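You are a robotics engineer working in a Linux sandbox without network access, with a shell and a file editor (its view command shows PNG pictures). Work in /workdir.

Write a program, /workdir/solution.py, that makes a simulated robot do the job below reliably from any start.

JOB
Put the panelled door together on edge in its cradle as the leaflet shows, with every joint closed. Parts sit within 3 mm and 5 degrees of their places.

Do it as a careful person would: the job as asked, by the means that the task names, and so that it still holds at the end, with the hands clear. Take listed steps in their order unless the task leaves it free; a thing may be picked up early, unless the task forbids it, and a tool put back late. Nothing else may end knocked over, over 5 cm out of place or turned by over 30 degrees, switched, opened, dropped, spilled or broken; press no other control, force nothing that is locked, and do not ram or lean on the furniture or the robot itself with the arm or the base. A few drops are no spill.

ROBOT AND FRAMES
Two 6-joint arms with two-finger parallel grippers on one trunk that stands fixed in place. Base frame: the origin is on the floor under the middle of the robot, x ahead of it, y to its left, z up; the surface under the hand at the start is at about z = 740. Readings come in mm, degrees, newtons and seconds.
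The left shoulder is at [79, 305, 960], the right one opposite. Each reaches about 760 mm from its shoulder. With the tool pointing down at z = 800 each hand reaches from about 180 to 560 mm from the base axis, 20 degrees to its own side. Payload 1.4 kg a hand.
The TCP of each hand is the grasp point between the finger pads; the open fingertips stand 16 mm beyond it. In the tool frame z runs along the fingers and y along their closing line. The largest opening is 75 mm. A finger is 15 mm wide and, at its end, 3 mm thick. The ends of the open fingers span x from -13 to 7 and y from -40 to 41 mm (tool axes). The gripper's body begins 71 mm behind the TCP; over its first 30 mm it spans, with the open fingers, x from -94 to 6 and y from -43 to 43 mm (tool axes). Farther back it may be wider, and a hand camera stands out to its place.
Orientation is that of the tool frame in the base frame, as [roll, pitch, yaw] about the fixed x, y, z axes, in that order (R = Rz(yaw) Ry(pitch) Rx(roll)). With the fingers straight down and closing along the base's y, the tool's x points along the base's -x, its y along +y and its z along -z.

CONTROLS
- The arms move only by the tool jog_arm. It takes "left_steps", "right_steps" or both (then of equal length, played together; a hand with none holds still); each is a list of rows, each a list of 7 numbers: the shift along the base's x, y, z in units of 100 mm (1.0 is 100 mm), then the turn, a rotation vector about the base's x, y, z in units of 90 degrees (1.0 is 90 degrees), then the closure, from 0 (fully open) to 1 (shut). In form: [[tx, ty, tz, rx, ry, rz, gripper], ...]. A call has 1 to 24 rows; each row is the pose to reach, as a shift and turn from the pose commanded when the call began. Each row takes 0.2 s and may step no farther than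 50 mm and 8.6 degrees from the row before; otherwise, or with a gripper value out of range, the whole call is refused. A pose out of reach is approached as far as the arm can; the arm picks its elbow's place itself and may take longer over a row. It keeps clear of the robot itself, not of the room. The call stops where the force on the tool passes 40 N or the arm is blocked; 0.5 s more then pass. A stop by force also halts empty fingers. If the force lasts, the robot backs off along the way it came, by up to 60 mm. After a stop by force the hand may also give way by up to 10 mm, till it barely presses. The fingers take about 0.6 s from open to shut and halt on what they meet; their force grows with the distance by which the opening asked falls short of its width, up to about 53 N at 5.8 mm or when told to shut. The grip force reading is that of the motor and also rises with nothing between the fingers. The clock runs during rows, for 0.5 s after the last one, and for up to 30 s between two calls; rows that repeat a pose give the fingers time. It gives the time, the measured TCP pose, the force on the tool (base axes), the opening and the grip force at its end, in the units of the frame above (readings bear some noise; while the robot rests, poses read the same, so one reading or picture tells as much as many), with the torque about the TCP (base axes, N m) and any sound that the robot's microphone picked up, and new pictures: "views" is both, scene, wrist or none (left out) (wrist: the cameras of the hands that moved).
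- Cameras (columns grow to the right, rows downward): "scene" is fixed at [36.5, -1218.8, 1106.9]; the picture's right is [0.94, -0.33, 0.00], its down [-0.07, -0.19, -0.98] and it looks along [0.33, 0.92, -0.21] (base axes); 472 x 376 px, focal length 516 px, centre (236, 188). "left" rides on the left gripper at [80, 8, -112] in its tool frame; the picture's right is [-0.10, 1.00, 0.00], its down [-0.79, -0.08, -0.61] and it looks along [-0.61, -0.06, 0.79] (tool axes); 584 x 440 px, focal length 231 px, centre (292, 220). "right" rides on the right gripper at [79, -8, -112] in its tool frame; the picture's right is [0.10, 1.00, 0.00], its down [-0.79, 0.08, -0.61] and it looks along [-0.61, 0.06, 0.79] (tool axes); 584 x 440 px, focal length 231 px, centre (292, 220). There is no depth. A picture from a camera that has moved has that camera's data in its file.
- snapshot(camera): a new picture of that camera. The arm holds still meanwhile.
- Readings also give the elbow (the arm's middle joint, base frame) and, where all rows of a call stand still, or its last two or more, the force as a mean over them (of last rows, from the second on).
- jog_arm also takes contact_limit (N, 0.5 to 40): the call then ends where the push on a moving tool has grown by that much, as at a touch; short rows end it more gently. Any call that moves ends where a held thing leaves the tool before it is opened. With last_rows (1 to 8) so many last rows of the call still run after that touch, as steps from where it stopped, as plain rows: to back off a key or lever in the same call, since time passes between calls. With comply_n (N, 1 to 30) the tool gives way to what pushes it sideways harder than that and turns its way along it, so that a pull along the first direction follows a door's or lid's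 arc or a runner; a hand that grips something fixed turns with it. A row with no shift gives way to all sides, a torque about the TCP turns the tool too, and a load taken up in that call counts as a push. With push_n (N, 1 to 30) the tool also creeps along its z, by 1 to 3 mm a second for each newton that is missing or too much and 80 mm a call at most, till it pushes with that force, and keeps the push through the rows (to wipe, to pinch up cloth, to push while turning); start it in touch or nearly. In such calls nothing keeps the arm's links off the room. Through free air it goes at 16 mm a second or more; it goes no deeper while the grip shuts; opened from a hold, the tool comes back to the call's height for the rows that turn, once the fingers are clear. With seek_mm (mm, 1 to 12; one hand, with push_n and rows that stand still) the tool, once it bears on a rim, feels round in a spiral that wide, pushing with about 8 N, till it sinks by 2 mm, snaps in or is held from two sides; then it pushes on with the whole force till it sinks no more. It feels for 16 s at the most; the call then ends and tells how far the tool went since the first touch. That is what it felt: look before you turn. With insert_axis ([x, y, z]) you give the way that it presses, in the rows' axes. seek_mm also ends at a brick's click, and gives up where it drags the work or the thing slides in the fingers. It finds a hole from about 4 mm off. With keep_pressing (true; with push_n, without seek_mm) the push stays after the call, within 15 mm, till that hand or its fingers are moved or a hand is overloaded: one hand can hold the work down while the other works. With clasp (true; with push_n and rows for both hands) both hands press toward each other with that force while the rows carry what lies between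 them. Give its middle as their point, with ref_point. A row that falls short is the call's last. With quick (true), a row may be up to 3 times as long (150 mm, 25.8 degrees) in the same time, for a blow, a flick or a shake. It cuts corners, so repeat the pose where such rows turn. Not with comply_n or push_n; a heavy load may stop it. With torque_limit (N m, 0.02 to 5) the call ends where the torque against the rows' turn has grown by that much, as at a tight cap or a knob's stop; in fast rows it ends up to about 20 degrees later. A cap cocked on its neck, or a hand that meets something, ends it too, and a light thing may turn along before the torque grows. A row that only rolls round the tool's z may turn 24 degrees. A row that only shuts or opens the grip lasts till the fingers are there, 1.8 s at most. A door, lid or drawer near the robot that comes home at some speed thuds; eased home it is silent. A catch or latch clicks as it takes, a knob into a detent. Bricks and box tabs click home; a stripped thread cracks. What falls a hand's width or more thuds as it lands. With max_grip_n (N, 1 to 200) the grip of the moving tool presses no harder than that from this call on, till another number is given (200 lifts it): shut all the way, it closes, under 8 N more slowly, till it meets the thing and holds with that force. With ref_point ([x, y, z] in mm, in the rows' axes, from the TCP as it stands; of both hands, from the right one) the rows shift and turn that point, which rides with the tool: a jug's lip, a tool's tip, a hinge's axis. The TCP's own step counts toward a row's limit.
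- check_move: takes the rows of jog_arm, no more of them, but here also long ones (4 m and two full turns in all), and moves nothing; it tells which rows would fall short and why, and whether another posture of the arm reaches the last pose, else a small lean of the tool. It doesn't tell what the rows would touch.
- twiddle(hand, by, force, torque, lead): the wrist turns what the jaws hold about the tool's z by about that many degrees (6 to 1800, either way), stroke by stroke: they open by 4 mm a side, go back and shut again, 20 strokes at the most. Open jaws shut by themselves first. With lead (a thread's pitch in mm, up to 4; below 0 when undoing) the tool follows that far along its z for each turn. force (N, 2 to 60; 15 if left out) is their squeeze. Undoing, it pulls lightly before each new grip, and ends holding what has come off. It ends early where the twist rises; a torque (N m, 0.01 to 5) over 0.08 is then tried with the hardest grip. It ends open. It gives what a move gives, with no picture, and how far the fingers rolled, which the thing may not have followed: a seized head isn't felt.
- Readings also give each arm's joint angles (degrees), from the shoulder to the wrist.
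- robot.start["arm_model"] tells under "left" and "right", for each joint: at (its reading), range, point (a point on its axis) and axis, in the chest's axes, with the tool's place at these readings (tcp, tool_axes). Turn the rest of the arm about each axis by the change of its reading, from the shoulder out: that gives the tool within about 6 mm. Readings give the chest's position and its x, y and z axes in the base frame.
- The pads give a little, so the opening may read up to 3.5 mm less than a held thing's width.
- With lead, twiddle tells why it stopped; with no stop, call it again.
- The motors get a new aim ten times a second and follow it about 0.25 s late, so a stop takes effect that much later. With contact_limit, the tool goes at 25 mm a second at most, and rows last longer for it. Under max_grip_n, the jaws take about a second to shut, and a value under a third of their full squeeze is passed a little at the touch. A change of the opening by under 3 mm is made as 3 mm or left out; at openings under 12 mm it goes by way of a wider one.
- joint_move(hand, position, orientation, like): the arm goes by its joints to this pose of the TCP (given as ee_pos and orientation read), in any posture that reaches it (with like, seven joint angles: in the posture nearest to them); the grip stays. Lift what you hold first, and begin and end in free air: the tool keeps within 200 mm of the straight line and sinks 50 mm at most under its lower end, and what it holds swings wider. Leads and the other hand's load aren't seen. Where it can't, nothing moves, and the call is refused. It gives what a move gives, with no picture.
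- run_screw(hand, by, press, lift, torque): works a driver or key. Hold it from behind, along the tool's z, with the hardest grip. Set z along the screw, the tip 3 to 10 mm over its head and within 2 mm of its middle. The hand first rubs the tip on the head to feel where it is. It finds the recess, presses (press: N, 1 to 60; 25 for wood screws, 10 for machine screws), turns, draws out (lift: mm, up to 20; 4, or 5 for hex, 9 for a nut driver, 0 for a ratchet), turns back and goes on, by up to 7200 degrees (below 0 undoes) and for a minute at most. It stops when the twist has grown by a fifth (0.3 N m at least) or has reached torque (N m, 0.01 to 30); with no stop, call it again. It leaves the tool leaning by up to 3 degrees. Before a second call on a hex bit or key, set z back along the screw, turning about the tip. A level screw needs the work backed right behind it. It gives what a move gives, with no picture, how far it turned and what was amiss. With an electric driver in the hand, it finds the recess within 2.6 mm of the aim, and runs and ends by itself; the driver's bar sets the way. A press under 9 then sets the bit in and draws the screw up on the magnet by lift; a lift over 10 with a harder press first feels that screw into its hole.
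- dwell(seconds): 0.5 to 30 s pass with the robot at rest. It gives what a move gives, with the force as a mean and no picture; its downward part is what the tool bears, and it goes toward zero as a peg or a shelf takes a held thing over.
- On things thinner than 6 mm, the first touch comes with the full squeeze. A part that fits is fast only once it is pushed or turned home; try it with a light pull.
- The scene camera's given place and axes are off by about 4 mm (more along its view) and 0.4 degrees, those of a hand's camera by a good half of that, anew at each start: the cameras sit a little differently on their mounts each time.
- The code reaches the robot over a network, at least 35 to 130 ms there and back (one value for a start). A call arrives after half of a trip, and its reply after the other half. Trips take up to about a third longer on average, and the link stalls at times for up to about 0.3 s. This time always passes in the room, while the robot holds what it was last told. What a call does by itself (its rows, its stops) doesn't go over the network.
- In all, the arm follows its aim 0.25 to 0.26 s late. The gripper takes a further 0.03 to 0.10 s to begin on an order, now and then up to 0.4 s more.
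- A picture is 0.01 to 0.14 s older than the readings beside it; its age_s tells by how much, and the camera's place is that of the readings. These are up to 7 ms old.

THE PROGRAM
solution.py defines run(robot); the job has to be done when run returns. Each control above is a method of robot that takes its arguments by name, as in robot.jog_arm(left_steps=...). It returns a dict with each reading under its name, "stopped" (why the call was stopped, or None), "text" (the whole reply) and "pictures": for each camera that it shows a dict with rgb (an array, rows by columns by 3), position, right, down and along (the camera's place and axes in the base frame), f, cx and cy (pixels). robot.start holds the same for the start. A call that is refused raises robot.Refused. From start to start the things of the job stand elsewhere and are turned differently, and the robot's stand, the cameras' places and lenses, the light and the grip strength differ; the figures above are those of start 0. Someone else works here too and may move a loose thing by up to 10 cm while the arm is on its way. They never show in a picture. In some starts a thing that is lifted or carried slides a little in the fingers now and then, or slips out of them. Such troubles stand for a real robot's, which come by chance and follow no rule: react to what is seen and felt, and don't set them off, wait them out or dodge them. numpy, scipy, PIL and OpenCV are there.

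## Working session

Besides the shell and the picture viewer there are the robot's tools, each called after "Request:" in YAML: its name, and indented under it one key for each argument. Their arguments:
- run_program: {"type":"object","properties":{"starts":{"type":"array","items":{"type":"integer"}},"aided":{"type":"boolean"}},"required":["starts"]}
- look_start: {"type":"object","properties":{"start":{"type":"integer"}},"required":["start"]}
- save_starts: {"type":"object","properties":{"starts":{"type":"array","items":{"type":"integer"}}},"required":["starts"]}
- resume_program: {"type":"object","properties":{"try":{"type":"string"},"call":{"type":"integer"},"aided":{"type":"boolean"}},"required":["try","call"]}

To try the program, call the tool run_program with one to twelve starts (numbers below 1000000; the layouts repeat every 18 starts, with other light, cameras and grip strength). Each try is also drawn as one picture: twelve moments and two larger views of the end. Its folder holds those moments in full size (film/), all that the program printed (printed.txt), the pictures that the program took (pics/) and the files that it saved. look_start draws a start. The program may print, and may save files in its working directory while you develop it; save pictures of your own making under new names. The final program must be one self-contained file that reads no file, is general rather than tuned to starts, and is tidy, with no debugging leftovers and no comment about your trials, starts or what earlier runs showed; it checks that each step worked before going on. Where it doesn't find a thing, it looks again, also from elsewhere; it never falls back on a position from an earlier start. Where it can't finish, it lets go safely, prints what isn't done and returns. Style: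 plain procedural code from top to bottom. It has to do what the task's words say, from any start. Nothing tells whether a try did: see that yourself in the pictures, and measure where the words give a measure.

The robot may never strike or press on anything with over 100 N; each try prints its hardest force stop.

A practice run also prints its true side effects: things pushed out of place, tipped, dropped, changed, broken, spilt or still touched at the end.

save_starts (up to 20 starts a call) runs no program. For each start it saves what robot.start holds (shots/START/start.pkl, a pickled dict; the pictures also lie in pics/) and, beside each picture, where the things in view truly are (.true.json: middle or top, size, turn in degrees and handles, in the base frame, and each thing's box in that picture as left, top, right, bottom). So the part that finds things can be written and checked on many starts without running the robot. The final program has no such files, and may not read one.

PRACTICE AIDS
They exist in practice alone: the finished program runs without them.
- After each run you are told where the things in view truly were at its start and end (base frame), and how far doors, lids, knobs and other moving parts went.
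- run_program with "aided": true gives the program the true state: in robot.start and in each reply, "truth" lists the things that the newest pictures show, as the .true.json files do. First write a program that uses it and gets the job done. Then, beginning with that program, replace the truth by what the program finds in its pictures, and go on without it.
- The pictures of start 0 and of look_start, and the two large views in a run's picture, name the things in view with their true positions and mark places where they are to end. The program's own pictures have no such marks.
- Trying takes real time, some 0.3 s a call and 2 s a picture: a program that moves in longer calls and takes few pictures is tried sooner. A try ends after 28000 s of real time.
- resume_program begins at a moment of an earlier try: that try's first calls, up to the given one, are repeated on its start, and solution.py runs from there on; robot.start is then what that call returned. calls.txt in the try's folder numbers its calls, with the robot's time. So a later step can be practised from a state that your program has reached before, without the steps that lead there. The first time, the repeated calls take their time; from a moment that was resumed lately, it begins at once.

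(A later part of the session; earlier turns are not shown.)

```bash
cd /workdir; ls -la . src dev runs; wc -l src/*.py
```

```text
.:
total 48
drwxr-xr-x  9 agent agent 4096 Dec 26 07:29 .
drwxr-xr-x 22 root  root  4096 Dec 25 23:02 ..
drwxr-xr-x  2 agent agent 4096 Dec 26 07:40 dev
drwxr-xr-x  2 agent agent 4096 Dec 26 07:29 old
drwxr-xr-x  2 agent agent 4096 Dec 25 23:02 pics
drwxr-xr-x 10 agent agent 4096 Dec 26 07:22 runs
drwxr-xr-x 20 agent agent 4096 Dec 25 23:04 shots
-rw-r--r--  1 agent agent 6605 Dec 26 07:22 solution.py
drwxr-xr-x  2 agent agent 4096 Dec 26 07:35 src
drwxr-xr-x  3 agent agent 4096 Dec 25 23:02 start0

dev:
total 20072
drwxr-xr-x 2 agent agent    4096 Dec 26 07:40 .
drwxr-xr-x 9 agent agent    4096 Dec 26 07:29 ..
-rw-r--r-- 1 agent agent    1663 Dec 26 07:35 base.py
-rw-r--r-- 1 agent agent    1303 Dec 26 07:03 cal1.py
-rw-r--r-- 1 agent agent    3979 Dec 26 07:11 cal2.py
-rw-r--r-- 1 agent agent    1901 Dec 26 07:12 cal3.py
-rw-r--r-- 1 agent agent    2641 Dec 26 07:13 cal4.py
-rw-r--r-- 1 agent agent    2887 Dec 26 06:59 ex2.py
-rw-r--r-- 1 agent agent    1478 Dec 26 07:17 ex3.py
-rw-r--r-- 1 agent agent    1926 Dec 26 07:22 ex4.py
-rw-r--r-- 1 agent agent    2061 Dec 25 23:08 kin0.py
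-rw-r--r-- 1 agent agent     803 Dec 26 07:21 kp.py
-rw-r--r-- 1 agent agent     699 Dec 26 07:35 lay.py
-rw-r--r-- 1 agent agent    1489 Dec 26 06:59 mock0.py
-rw-r--r-- 1 agent agent    1952 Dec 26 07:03 models0.py
-rw-r--r-- 1 agent agent     952 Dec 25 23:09 ortho.py
-rw-r--r-- 1 agent agent    1212 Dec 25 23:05 ov.py
-rw-r--r-- 1 agent agent 3079471 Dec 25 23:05 ov0.png
-rw-r--r-- 1 agent agent 3065268 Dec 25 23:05 ov1.png
-rw-r--r-- 1 agent agent 3025891 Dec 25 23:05 ov2.png
-rw-r--r-- 1 agent agent 3001775 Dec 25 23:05 ov3.png
-rw-r--r-- 1 agent agent 2945446 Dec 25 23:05 ov4.png
-rw-r--r-- 1 agent agent 2905861 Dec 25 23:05 ov5.png
-rw-r--r-- 1 agent agent    1121 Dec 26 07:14 reach.py
-rw-r--r-- 1 agent agent 2407499 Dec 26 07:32 s.png
-rw-r--r-- 1 agent agent     993 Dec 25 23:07 sheet.py
-rw-r--r-- 1 agent agent     898 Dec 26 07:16 stand.py
-rw-r--r-- 1 agent agent     660 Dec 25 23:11 t1.py
-rw-r--r-- 1 agent agent     777 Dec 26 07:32 t2.py
-rw-r--r-- 1 agent agent    1734 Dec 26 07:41 t3.py
-rw-r--r-- 1 agent agent    1499 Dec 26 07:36 t4.py
-rw-r--r-- 1 agent agent    1092 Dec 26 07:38 t5.py
-rw-r--r-- 1 agent agent    1247 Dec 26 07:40 t6.py
-rw-r--r-- 1 agent agent     505 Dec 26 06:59 watch.py

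runs:
total 40
drwxr-xr-x 10 agent agent 4096 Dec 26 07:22 .
drwxr-xr-x  9 agent agent 4096 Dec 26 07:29 ..
drwxr-xr-x  3 agent agent 4096 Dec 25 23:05 002_start1
drwxr-xr-x  4 agent agent 4096 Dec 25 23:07 003_start0
drwxr-xr-x  4 agent agent 4096 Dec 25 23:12 004_start13
drwxr-xr-x  4 agent agent 4096 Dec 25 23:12 004_start31
drwxr-xr-x  4 agent agent 4096 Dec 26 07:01 005_start13
drwxr-xr-x  4 agent agent 4096 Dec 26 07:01 005_start31
drwxr-xr-x  4 agent agent 4096 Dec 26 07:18 006_start2
drwxr-xr-x  4 agent agent 4096 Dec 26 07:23 007_start0

src:
total 56
drwxr-xr-x 2 agent agent 4096 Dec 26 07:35 .
drwxr-xr-x 9 agent agent 4096 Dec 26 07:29 ..
-rw-r--r-- 1 agent agent 6128 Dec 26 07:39 a_kin.py
-rw-r--r-- 1 agent agent 9956 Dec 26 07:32 b_see.py
-rw-r--r-- 1 agent agent 9237 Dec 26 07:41 c_world.py
-rw-r--r-- 1 agent agent 5769 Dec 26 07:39 d_move.py
-rw-r--r-- 1 agent agent 7477 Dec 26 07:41 f_grasp.py
  152 src/a_kin.py
  185 src/b_see.py
  200 src/c_world.py
  119 src/d_move.py
  147 src/f_grasp.py
  803 total
```

```bash
cd /workdir; cat src/a_kin.py src/b_see.py
```

```text
"""Puts the panelled door together in its cradle.

The hand cameras are fitted to box models of the parts. A Kalman filter turns these fits into the poses of the parts
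and the errors of both arms. Grasps and paths are planned on that estimate, and the joints are mated by touch.
Lengths are in mm, angles in degrees, forces in N. A part's x is its thickness, its y runs along the door, its z up.
"""
from functools import cache
from itertools import islice
from types import SimpleNamespace

import cv2
import numpy as np
from scipy.sparse.csgraph import dijkstra
from scipy.spatial.transform import Rotation as Rot

HANDS = ("left", "right")
OTHER = {"left": "right", "right": "left"}
SIDE = {"left": 1.0, "right": -1.0}
Q_LOW = np.array([-148.0, -88.0, 18.0, -88.0, 2.0, -118.0])
Q_HIGH = np.array([173.0, 118.0, 175.0, 88.0, 178.0, 118.0])
EX, EY, EZ = np.eye(3)


# ---------------------------------------------------------------- poses and arm kinematics

def pose(R=None, p=(0.0, 0.0, 0.0)):
    R = np.eye(3) if R is None else R
    T = np.zeros(np.broadcast_shapes(R.shape[:-2], np.shape(p)[:-1]) + (4, 4))
    T[..., :3, :3], T[..., :3, 3], T[..., 3, 3] = R, p, 1.0
    return T


def rot(vector):
    return cv2.Rodrigues(np.radians(np.asarray(vector, float)))[0]


def twist(e):
    return pose(rot(e[3:]), e[:3])


def turn_of(T):
    return Rot.from_matrix(T[..., :3, :3]).as_rotvec(degrees=True)


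def inv(T):
    R = np.swapaxes(T[..., :3, :3], -1, -2)
    return pose(R, -(R @ T[..., :3, 3:])[..., 0])


def apply(T, points):
    points = np.asarray(points, float)
    if points.ndim == 1:
        return T[..., :3, :3] @ points + T[..., :3, 3]
    return points @ np.swapaxes(T[..., :3, :3], -1, -2) + T[..., None, :3, 3]


def shifted(T, d):
    return pose(T[..., :3, :3], T[..., :3, 3] + d)


def turned(T, vector, point):
    """The pose T turned about a point of the base frame."""
    R = rot(vector)
    return pose(R, point - R @ point) @ T


def between(A, B, s):
    return pose(rot(s * turn_of(B @ inv(A))) @ A[:3, :3], (1 - s) * A[:3, 3] + s * B[:3, 3])


def adjoint(T):
    """Maps a small motion in the frame T to the same motion about the base frame's origin."""
    R = T[:3, :3]
    return np.block([[R, np.radians(np.cross(T[:3, 3], R.T)).T], [np.zeros((3, 3)), R]])


def chain(hand, q):
    """Points and axes of the six joints, and the tool's pose, for one posture or many."""
    s = SIDE[hand]
    q1, q2, q3, q4, q5, q6 = np.moveaxis(np.radians(q)[..., None], -2, 0)
    phi, psi, theta, swing, roll = -s * q1, q2 + q3 - np.pi / 2, q2 + q3 + q4 - np.pi / 2, s * (q5 - np.pi / 2), -s * q6
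    out, n = np.cos(phi) * EX + np.sin(phi) * EY, np.cos(phi) * EY - np.sin(phi) * EX
    base = (60.0, 300.0 * s, 960.0) + 0 * out
    shoulder = base + 20 * out
    elbow = shoulder + 264 * (np.sin(q2) * out + np.cos(q2) * EZ)
    fore = elbow + (245 * np.cos(psi) + 60 * np.sin(psi)) * out + (60 * np.cos(psi) - 245 * np.sin(psi)) * EZ
    u, v = np.cos(theta) * out - np.sin(theta) * EZ, np.sin(theta) * out + np.cos(theta) * EZ
    wrist = fore + 74 * u
    z, y0 = np.cos(swing) * u + np.sin(swing) * n, np.cos(swing) * n - np.sin(swing) * u
    x, y = np.sin(roll) * y0 - np.cos(roll) * v, np.cos(roll) * y0 + np.sin(roll) * v
    return (np.stack([base, shoulder, elbow, fore, wrist, wrist], -2),
            np.stack([0 * n - s * EZ, n, n, n, s * v, -s * z], -2),
            pose(np.stack([x, y, z], -1), wrist + 166.3 * z + 44 * x))


def fk(hand, q):
    return chain(hand, q)[2]


def ik(hand, T):
    """Joint angles for tool poses (one or many); NaN where the arm is too short."""
    s = SIDE[hand]
    x, z = T[..., :3, 0], T[..., :3, 2]
    w = T[..., :3, 3] - 166.3 * z - 44 * x - (60.0, 300.0 * s, 960.0)
    phi = np.arctan2(w[..., 1], w[..., 0])
    c, sn = np.cos(phi), np.sin(phi)
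    zr, zn = c * z[..., 0] + sn * z[..., 1], c * z[..., 1] - sn * z[..., 0]
    xr, xn = c * x[..., 0] + sn * x[..., 1], c * x[..., 1] - sn * x[..., 0]
    theta = (np.arctan2(-z[..., 2], zr) + np.pi / 2) % (2 * np.pi) - np.pi / 2
    r = np.hypot(w[..., 0], w[..., 1]) - 20 - 74 * np.cos(theta)
    h = w[..., 2] + 74 * np.sin(theta)
    d, fore = np.hypot(r, h), np.hypot(245, 60)
    with np.errstate(invalid="ignore"):
        swing = np.arcsin(np.clip(zn, -1, 1))
        q2 = np.arctan2(r, h) - np.arccos((d * d + 264 ** 2 - fore ** 2) / (2 * 264 * d))
    psi = np.arctan2(264 * np.cos(q2) - h, r - 264 * np.sin(q2)) + np.arctan2(60, 245)
    xu = xr * np.cos(theta) - x[..., 2] * np.sin(theta)
    xv = xr * np.sin(theta) + x[..., 2] * np.cos(theta)
    roll = np.arctan2(np.cos(swing) * xn - np.sin(swing) * xu, -xv)
    return np.degrees(np.stack([-s * phi, q2, psi - q2 + np.pi / 2, theta - psi, np.pi / 2 + s * swing, -s * roll], -1))


def leeway(q):
    """Degrees left to the nearest joint limit; negative for postures that the arm can't take."""
    return np.nan_to_num(np.minimum(q - Q_LOW, Q_HIGH - q), nan=-99.0).min(-1)


def jacobian(hand, q, point):
    """Shift of a point that rides on the tool, and the turn, per degree of each joint."""
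    points, axes, _ = chain(hand, q)
    return np.vstack([np.radians(np.cross(axes, point - points)).T, axes.T])


def gravity(hand, q):
    """Torque (N m) that the arm's weight puts on each joint."""
    points, axes, T = chain(hand, q)
    middles = [(points[..., k, :] + points[..., min(k + 1, 5), :]) / 2 for k in range(1, 5)] + [apply(T, (-35, 0, -90))]
    torque = 0.0
    for k, (mass, middle) in enumerate(zip((1.47, 0.98, 0.47, 0.4, 0.8), middles)):
        lever = middle[..., None, :] - points
        torque += 0.00981 * mass * (lever[..., 0] * axes[..., 1] - lever[..., 1] * axes[..., 0]) * (np.arange(6) < k + 2)
    return torque


def read_pose(reading, hand):
    R = Rot.from_euler("xyz", reading[hand + "_orientation"], degrees=True).as_matrix()
    return pose(R, reading[hand + "_ee_pos"])


def tool(p, yaw=0.0, tilt=0.0, roll=0.0):
    """Tool pose: fingers down, tilted forward, headed by yaw and rolled about the fingers."""
    return pose(rot(yaw * EZ) @ rot((180 - tilt) * EY) @ rot(roll * EZ), p)


# ---------------------------------------------------------------- edges of box models in a picture

GAMMA = 2.2


def blocks(boxes, stuff="robot"):
    """A body made of boxes (x0, x1, y0, y1, z0, z1)."""
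    boxes = np.array(boxes, float).reshape(-1, 3, 2)
    return {"low": boxes.min(-1), "high": boxes.max(-1), "stuff": stuff}


def solid(boxes, stuff, rims=(), blunt=np.inf):
    """A body with points along its edges and along further rims, none farther than blunt from z = 0."""
    model = blocks(boxes, stuff)
    lines = [(np.array(a, float), np.array(b, float), False) for a, b in rims]
    for low, high in zip(model["low"], model["high"]):
        for k in range(3):
            for a, b in ((low, low), (low, high), (high, low), (high, high)):
                corner = np.where(np.arange(3) == (k + 1) % 3, a, b)
                lines.append((np.where(np.arange(3) == k, low, corner), np.where(np.arange(3) == k, high, corner), True))
    found = []
    for start, end, boxed in lines:
        length = np.linalg.norm(end - start)
        t = (end - start) / length
        s = np.arange(0.5, length, 1.0)
        P = start + s[:, None] * t
        keep = np.abs(P[:, 2]) < blunt
        if boxed:
            u, v = np.roll(t, 1) * 0.02, np.roll(t, 2) * 0.02
            Q = P[:, None, None] + np.array([u + v, u - v, v - u, -u - v])[:, None]
            keep &= np.all((Q > model["low"]) & (Q < model["high"]), -1).any(-1).sum(-1) % 2 == 1
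        found.append((P[keep], np.tile(t, (keep.sum(), 1)), np.minimum(s, length - s)[keep]))
    model["points"], model["tangents"], model["room"] = (np.concatenate(a) for a in zip(*found))
    return model


def gripper_mask(hand, opening, shape):
    """Where a hand's camera sees its own gripper."""
    s = np.clip(opening / 75.0, 0, 1)
    outlines = [([(291, 187), (292, 210), (290, 335), (245, 335), (221, 299), (228, 279), (279, 213)],
                 [(230, 192), (236, 210), (235, 335), (187, 350), (123, 305), (135, 287), (215, 215)]),
                ([(292, 187), (304, 212), (350, 270), (366, 316), (345, 360), (303, 300), (291, 200)],
                 [(357, 182), (377, 206), (452, 259), (488, 307), (440, 364), (367, 300), (353, 195)]),
                ([(188, 305), (360, 298), (360, 340), (180, 340)], [(300, 300), (480, 290), (440, 340), (300, 340)]),
                ([(187, 335), (428, 326), (438, 386), (383, 441), (224, 441), (186, 398), (173, 378)],) * 2]
    mask = np.zeros(shape[:2], np.uint8)
    for shut, wide in outlines:
        cv2.fillPoly(mask, [np.round((1 - s) * np.array(shut) + s * np.array(wide)).astype(np.int32)], 1)
    mask = cv2.dilate(mask, cv2.getStructuringElement(cv2.MORPH_ELLIPSE, (19, 19)))
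    return (mask if hand == "left" else mask[:, ::-1]) > 0


def camera_pose(picture):
    u, _, vt = np.linalg.svd(np.array([picture["right"], picture["down"], picture["along"]]).T)
    return pose(u @ vt, picture["position"])


def project(view, X):
    return view["f"] * X[..., :2] / np.maximum(X[..., 2:], 1.0) + view["centre"]


def cast(scene, rays):
    """Depth, index of the thing and face normal where rays from the camera first meet the scene."""
    depth, thing, normal = np.full(len(rays), np.inf), np.full(len(rays), -1), np.zeros((len(rays), 3))
    for k, (model, T) in enumerate(scene):
        origin = -T[:3, :3].T @ T[:3, 3]
        d = 1.0 / (rays @ T[:3, :3] + 1e-12)[:, None]
        a, b = (model["low"] - origin) * d, (model["high"] - origin) * d
        near = np.minimum(a, b)
        enter = near.max(-1)
        enter[(enter > np.maximum(a, b).min(-1)) | (enter < 0)] = np.inf
        box = enter.argmin(1)
        first = enter[np.arange(len(rays)), box]
        hit = np.flatnonzero(first < depth)
        depth[hit], thing[hit] = first[hit], k
        normal[hit] = T[:3, :3].T[near[hit, box[hit]].argmax(-1)]
    return depth, thing, normal


def visible_edges(view, scene, wanted, spacing=5.0):
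    """Points on the edges that should show. The scene lists (model, pose in the camera's frame)."""
    height, width = view["mask"].shape
    found = []
    for k in wanted:
        model, T = scene[k]
        X, t = apply(T, model["points"]), model["tangents"] @ T[:3, :3].T
        uv = project(view, X)
        step = project(view, X + t) - uv
        speed = np.linalg.norm(step, axis=1) + 1e-9
        i = np.flatnonzero((X[:, 2] > 15) & np.all((uv > 4) & (uv < (width - 5, height - 5)), 1)
                           & (model["room"] * speed > 1.5))
        i = i[~view["mask"][uv[i, 1].astype(int), uv[i, 0].astype(int)]]
        i = i[np.diff(np.floor(np.cumsum(speed[i]) / spacing), prepend=-1) > 0]
        found.append((np.full(len(i), k), i, X[i], uv[i], step[i] / speed[i, None]))
    thing, index, X, uv, along = (np.concatenate(a) for a in zip(*found))
    across = np.c_[-along[:, 1], along[:, 0]]
    pixels = np.vstack([uv, uv - 1.2 * across, uv + 1.2 * across])
    depth, hit, normal = cast(scene, np.c_[(pixels - view["centre"]) / view["f"], np.ones(len(pixels))])
    depth, hit, normal = depth.reshape(3, -1), hit.reshape(3, -1), normal.reshape(3, -1, 3)
    stuff = np.array([m["stuff"] for m, _ in scene] + [""])[hit]
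    alike = (stuff[1] == stuff[2]) & (np.abs((normal[1] * normal[2]).sum(1)) > 0.9)
    rim = np.abs(depth[1] - X[:, 2]) + np.abs(depth[2] - X[:, 2]) < 0.1 * X[:, 2]
    keep = (depth[0] > X[:, 2] - 0.7) & ((hit[1] == thing) | (hit[2] == thing)) & (~alike | rim)
    keep &= (stuff[1] != "robot") & (stuff[2] != "robot")
    outward = (hit[2] < 0).astype(float) - (hit[1] < 0)
    edges = {"thing": thing, "index": index, "X": X, "uv": uv, "across": across, "outward": outward}
    return {key: value[keep] for key, value in edges.items()}


def edge_profiles(view, edges, reach):
    """How much of an edge the picture shows at each half pixel across the expected edges."""
    s = np.arange(-reach - 0.5, reach + 0.51, 0.5)
    across = edges["across"]
    along = np.c_[across[:, 1], -across[:, 0]]
    grid = (edges["uv"][:, None] + s[:, None] * across[:, None]).astype(np.float32)
    strips = [cv2.remap(view["light"], grid + np.float32(a * along[:, None]), None, cv2.INTER_CUBIC,
                        borderMode=cv2.BORDER_REPLICATE) for a in (-1.6, 0.0, 1.6)]
    light = sum(strips) / 3
    colour = 255 * np.maximum(light, 0) ** (1 / GAMMA)
    gradient = np.linalg.norm(light[:, 2:] - light[:, :-2], axis=-1)
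    contrast = np.linalg.norm(colour[:, 4:] - colour[:, :-4], axis=-1) / (1.2 + colour[:, 2:-2].mean(-1) / 55)
    redness = (colour[..., 0] - colour[..., 1]) / (colour.sum(-1) + 40)
    redness = np.pad(redness, ((0, 0), (3, 3)), "edge")
    drop = (redness[:, :-8] - redness[:, 8:]) * edges["outward"][:, None]
    trust = np.where(edges["outward"][:, None] != 0, np.clip(0.6 + 14 * drop, 0.05, 1.2), 0.8)
    hidden = cv2.remap(view["mask"].astype(np.uint8), grid[:, 1:-1].copy(), None, cv2.INTER_NEAREST,
                       borderMode=cv2.BORDER_CONSTANT, borderValue=1) > 0
    left, middle, right = gradient[:, :-2], gradient[:, 1:-1], gradient[:, 2:]
    peak = (middle > left) & (middle >= right) & (contrast > 3) & ~hidden[:, 1:-1]
    peak &= middle > 0.3 * cv2.dilate(gradient, np.ones((1, 9), np.uint8))[:, 1:-1]
    place = s[2:-2] + 0.25 * (left - right) / np.minimum(left - 2 * middle + right, -1e-9) * peak
    strength = peak * trust[:, 1:-1] * contrast ** 2 / (contrast ** 2 + 100)
    return place, strength


def nearest_edges(place, strength, blur):
    """For each expected offset, the offset of the likeliest edge and how well it fits."""
    rows = np.arange(len(place))[:, None]
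    top = np.argsort(-strength, 1)[:, :8]
    at, weight = place[rows, top], strength[rows, top]
    s = (np.arange(place.shape[1]) - (place.shape[1] - 1) / 2) * 0.5
    fit = weight[:, None] / (1 + ((at[:, None] - s[:, None]) / blur) ** 2) ** 2
    best = fit.argmax(-1)
    return at[rows, best], fit.max(-1)


def edge_jacobian(view, edges):
    """Pixels across each edge per mm of shift and per degree of turn about the camera, in its axes."""
    X, n = edges["X"], edges["across"]
    g = np.c_[n, -(n * X[:, :2]).sum(1) / X[:, 2]] * (view["f"] / X[:, 2:])
    return np.c_[g, np.radians(np.cross(X, g))]


def align(view, edges, J, known, tries, reach):
    """The best change of unit-variance parameters, now at known, for edges that move by J per unit of them."""
    place, strength = edge_profiles(view, edges, reach)
    rows = np.arange(len(J))
    spread = np.percentile(np.linalg.norm(J, axis=1), 80)
    E = np.random.default_rng(0).normal(size=(tries, J.shape[1])) * min(1.1, reach / 2.5 / spread)
    E[0] = 0
    for blur in [b for b in (6.0, 3.0) if b < reach / 2] + [1.6, 0.9]:
        at, fit = nearest_edges(place, strength, blur)
        for _ in range(4):
            cell = np.round(2 * E @ J.T + (place.shape[1] - 1) / 2).astype(int)
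            inside = (cell >= 0) & (cell < place.shape[1])
            cell = np.clip(cell, 0, place.shape[1] - 1)
            target, quality = at[rows, cell], fit[rows, cell] * inside
            weight = quality / (0.7 * blur) ** 2
            score = quality.sum(1) - 0.5 * ((E + known) ** 2).sum(1)
            H = (J.T * weight[:, None]) @ J + np.eye(J.shape[1])
            E = np.linalg.solve(H, ((weight * target) @ J - known)[..., None])[..., 0]
        order = np.argsort(-score)
        result = E[order[0]], H[order[0]], quality[order[0]]
        E = E[order[:max(1, len(E) // 2)]]
    return result


def sample(view, image, X):
    """An image's values at points of the camera's frame, and whether the camera sees there."""
    uv = project(view, X).astype(np.float32).reshape(-1, X.shape[-2], 2)
    values = cv2.remap(image, uv, None, cv2.INTER_LINEAR)
    hidden = cv2.remap(view["mask"].astype(np.uint8), uv, None, cv2.INTER_NEAREST, borderValue=1)
    return values.reshape(X.shape[:-1] + image.shape[2:]), (hidden.reshape(X.shape[:-1]) == 0) & (X[..., 2] > 10)
```

```bash
cd /workdir; cat src/c_world.py
```

```text
# ---------------------------------------------------------------- the things, and what is known of them and the arms

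TABLE = 740.0
BOTH = (1, -1)
STILE_RIMS = np.array([((x * half, s * y0, 18), (x * half, s * y1, 18)) for x in BOTH for s in BOTH
                       for half, y0, y1 in ((4.2, 0, 8.5), (3.3, 8.5, 112), (4.2, 112, 132))]
                      + [((-4.2, s * 132, 18), (4.2, s * 132, 18)) for s in BOTH])
MODELS = {
    "cradle": solid([(-40, 40, -170, 170, 0, 12)] + [(-26, 26, s * 140.5, s * 156, 12, 34) for s in BOTH]
                    + [(x * 10.5, x * 26, s * 96, s * 140.5, 12, 34) for x in BOTH for s in BOTH], "beech"),
    "bottom stile": solid([(-10, 10, -140, 140, -18, 18)], "ash", STILE_RIMS),
    "top stile": solid([(-10, 10, -140, 140, -18, 18)], "ash", -STILE_RIMS),
    "rail": solid([(-10, 10, -18, 18, -69, 69)] + [(-4, 4, -10, 10, s * 69, s * 87) for s in BOTH], "ash",
                  [((x * 3.3, -18, -69), (x * 3.3, -18, 69)) for x in BOTH], 85),
    "muntin": solid([(-10, 10, -16, 16, -69, 69)] + [(-4, 4, -8.5, 8.5, s * 69, s * 87) for s in BOTH], "ash",
                    [((x * 3.3, s * 16, -69), (x * 3.3, s * 16, 69)) for x in BOTH for s in BOTH], 85),
    "panel": solid([(-3, 3, -50, 50, -75, 75), (-5.5, 5.5, -36, 36, -58, 58)], "walnut"),
    "holder": solid([(-48, 48, -65, 65, 0, 25)], "beech"),
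    "leaflet": solid([(0, 1, -210, 210, 0, 305)], "paper"),
}
KINDS = {name: name.removeprefix("first ").removeprefix("second ") for name in (
    "cradle", "bottom stile", "top stile", "first rail", "second rail", "muntin", "holder", "first panel",
    "second panel", "leaflet")}

# Each arm's errors: joint offsets, backlash, scatter from move to move, bending per N m, its foot, its camera.
OFFSET, PLAY, WOBBLE, BENDING, FOOT, MOUNT = (slice(6 * k, 6 * k + 6) for k in range(6))
ARM_MEAN = np.r_[np.zeros(6), -0.15, -0.04, 0, 0, -0.1, -0.1, np.zeros(6), 0, 0.02, 0, 0.3, 0.2, 0, np.zeros(12)]
ARM_SIGMA = np.r_[[1.8] * 6, [0.08] * 6, 0.05, 0.05, 0.06, 0.08, 0.08, 0.08, 0, 0.05, 0.05, 0.25, 0.25, 0,
                  3, 3, 3, 1.0, 1.0, 0, 2, 2, 3, 0.25, 0.25, 0.25]
ARM_AT = {"left": np.arange(36), "right": np.arange(36, 72)}
THING_AT = {name: np.arange(6) + 72 + 6 * k for k, name in enumerate(KINDS)}
STATES = 72 + 6 * len(KINDS)
STIFFNESS = np.radians([80.0, 80.0, 80.0, 10.0, 10.0, 10.0])
FRICTION = np.array([0.35, 1.0, 0.95, 0.8, 0.7, 0.75])


def new_state(robot):
    S = SimpleNamespace(robot=robot, things={}, arms={}, done=[], x=np.zeros(STATES), P=np.zeros((STATES, STATES)))
    for hand in HANDS:
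        at = ARM_AT[hand]
        S.x[at], S.P[at, at] = ARM_MEAN, ARM_SIGMA ** 2
        q = ik(hand, read_pose(robot.start, hand))
        S.arms[hand] = SimpleNamespace(q=q, aim=q, side=np.zeros(6), lag={1: FRICTION.copy(), -1: -FRICTION},
                                       closure=0.0, width=robot.start[hand + "_width"], holds=None)
    return S


def take_readings(S, reply):
    for hand, arm in S.arms.items():
        q = ik(hand, read_pose(reply, hand))
        if np.abs(q - arm.q).max() > 0.25:
            at = ARM_AT[hand][WOBBLE]
            S.x[at] = S.P[at] = S.P[:, at] = 0
            S.P[at, at] = ARM_SIGMA[WOBBLE] ** 2
        arm.q, arm.width = q, reply[hand + "_width"]


def foot_pose(S, hand):
    foot = pose(None, (60.0, 300.0 * SIDE[hand], 900.0))
    return foot @ twist(S.x[ARM_AT[hand]][FOOT]) @ inv(foot), foot


def bent(S, hand, q):
    """True joint angles for these readings."""
    errors = S.x[ARM_AT[hand]]
    return q + errors[OFFSET] + errors[BENDING] * gravity(hand, q)


def solve(S, hand, T):
    """The joint readings at which the tool truly has these poses."""
    true = ik(hand, inv(foot_pose(S, hand)[0]) @ T)
    return 2 * true - bent(S, hand, true)


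def strain(S, hand):
    """Torque (N m) with which each joint presses on the work."""
    arm = S.arms[hand]
    beyond = arm.aim - arm.q
    return STIFFNESS * (beyond - np.clip(beyond, -1.3 * FRICTION, 1.3 * FRICTION))


def hand_state(S, hand):
    """The tool's true pose, and how it moves with each error."""
    arm, at = S.arms[hand], ARM_AT[hand]
    errors = S.x[at]
    load = gravity(hand, arm.q) - strain(S, hand)
    q = arm.q + errors[OFFSET] + errors[PLAY] * arm.side + errors[WOBBLE] + errors[BENDING] * load
    base, foot = foot_pose(S, hand)
    J = adjoint(base) @ jacobian(hand, q, np.zeros(3))
    rows = np.zeros((6, STATES))
    rows[:, at[:30]] = np.hstack([J, J * arm.side, J, J * load, adjoint(foot)])
    return base @ fk(hand, q), rows


def thing_state(S, name):
    thing = S.things[name]
    T, rows = hand_state(S, thing.hand) if thing.hand else (pose(), np.zeros((6, STATES)))
    T = T @ thing.T @ twist(S.x[THING_AT[name]])
    rows[:, THING_AT[name]] = adjoint(T)
    return T, rows


def camera_state(S, view):
    T, rows = hand_state(S, view["hand"])
    at = ARM_AT[view["hand"]][MOUNT]
    T = T @ view["mount"] @ twist(S.x[at])
    rows[:, at] = adjoint(T)
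    return T, rows


def hand_pose(S, hand):
    return hand_state(S, hand)[0]


def where(S, name):
    return thing_state(S, name)[0]


def loosen(S, name, sigma, frame=None):
    """Allows for an unknown shift and turn of a thing, in the given frame or in base axes about its middle."""
    T = where(S, name)
    A = adjoint(inv(T) @ (pose(None, T[:3, 3]) if frame is None else frame)) * sigma
    S.P[np.ix_(THING_AT[name], THING_AT[name])] += A @ A.T


def define(S, name, T, sigma, rows=0.0, hand=None, frame=None):
    """Gives a thing a pose whose error follows the rows, and is otherwise as large as sigma."""
    carrier, carried = hand_state(S, hand) if hand else (pose(), np.zeros((6, STATES)))
    F = np.eye(STATES)
    F[THING_AT[name]] = adjoint(inv(T)) @ (rows - carried)
    S.P, S.x[THING_AT[name]] = F @ S.P @ F.T, 0
    S.things[name] = SimpleNamespace(T=inv(carrier) @ T, hand=hand)
    loosen(S, name, sigma, frame)


def gripper_body(width):
    steps = ((-13, 6, 9, 16), (-19, 9, 1, 9), (-27, 12, -8, 1), (-38, 15, -18, -8), (-52, 18, -29, -18),
             (-72, 22, -42, -29), (-94, 28, -71, -42))
    boxes = [(x, 7, s * width / 2, s * (width / 2 + y), z0, z1) for x, y, z0, z1 in steps for s in BOTH]
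    return blocks(boxes + [(-94, 8, -48, 48, -101, -61), (-79, -9, -36, 36, -200, -101), (-9, 105, -24, 24, -141, -106)])


def arm_bodies(S, hand, q=None):
    """An arm as boxes: gripper, wrist, forearm and upper arm."""
    points, axes, T = chain(hand, bent(S, hand, S.arms[hand].q if q is None else q))
    base = foot_pose(S, hand)[0]
    bodies = [(gripper_body(S.arms[hand].width), base @ T)]
    for k in (3, 2, 1):
        along = points[k + 1] - points[k]
        length = np.linalg.norm(along)
        R = np.array([along / length, axes[1], np.cross(along / length, axes[1])]).T
        bodies.append((blocks([(-35, length + 35, -45, 45, -40, 40)]), base @ pose(R, points[k])))
    return bodies


def scene_from(S, view, C):
    """The known things, then the other arm, in the frame of the camera at C."""
    bodies = [(MODELS[KINDS[name]], where(S, name)) for name in S.things] + arm_bodies(S, OTHER[view["hand"]])
    return [(model, inv(C) @ T) for model, T in bodies]


def fit(S, view, names, limit=40):
    """Fits the named things to a picture. Gives the new x and P, and each thing's count and quality of edges."""
    start, order = S.x, list(S.things)
    values, vectors = np.linalg.eigh(S.P)
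    root, e = vectors * np.sqrt(np.maximum(values, 0)), np.zeros(STATES)
    result = start, S.P, {}
    for step in range(5):
        C, camera_rows = camera_state(S, view)
        edges = visible_edges(view, scene_from(S, view, C), [order.index(name) for name in names], 5.0 if step else 7.0)
        if len(edges["uv"]) < 10:
            break
        pixels, A = edge_jacobian(view, edges) @ adjoint(inv(C)), np.zeros((len(edges["uv"]), STATES))
        for name in names:
            own = edges["thing"] == order.index(name)
            A[own] = pixels[own] @ ((thing_state(S, name)[1] - camera_rows) @ root)
        values, vectors = np.linalg.eigh(A.T @ A)
        V = vectors[:, -max(1, (values > 0.02).sum()):]
        reach = int(np.clip(3 * np.percentile(np.linalg.norm(A, axis=1), 80), 4, (limit, 8, 4, 4, 4)[step]))
        change, H, quality = align(view, edges, A @ V, e @ V, 1 if reach == 4 else reach ** 2 // 6, reach)
        e = V @ (e @ V + change)
        S.x = start + root @ e
        gain = root @ V
        seen = {name: quality[edges["thing"] == order.index(name)] for name in names}
        result = (S.x, S.P - gain @ (np.eye(len(H)) - np.linalg.inv(H)) @ gain.T,
                  {name: (len(q), q.mean()) for name, q in seen.items() if len(q)})
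        if step and np.abs(A @ V @ change).max() < 0.7:
            break
    S.x = start
    return result


def make_view(reply, hand):
    picture = reply["pictures"][hand]
    rgb = np.asarray(picture["rgb"], np.float32)
    return {"rgb": rgb, "light": (rgb / 255) ** GAMMA, "mask": gripper_mask(hand, reply[hand + "_width"], rgb.shape),
            "f": picture["f"], "centre": np.array([picture["cx"], picture["cy"]]) - 0.5, "hand": hand,
            "mount": inv(read_pose(reply, hand)) @ camera_pose(picture)}
```

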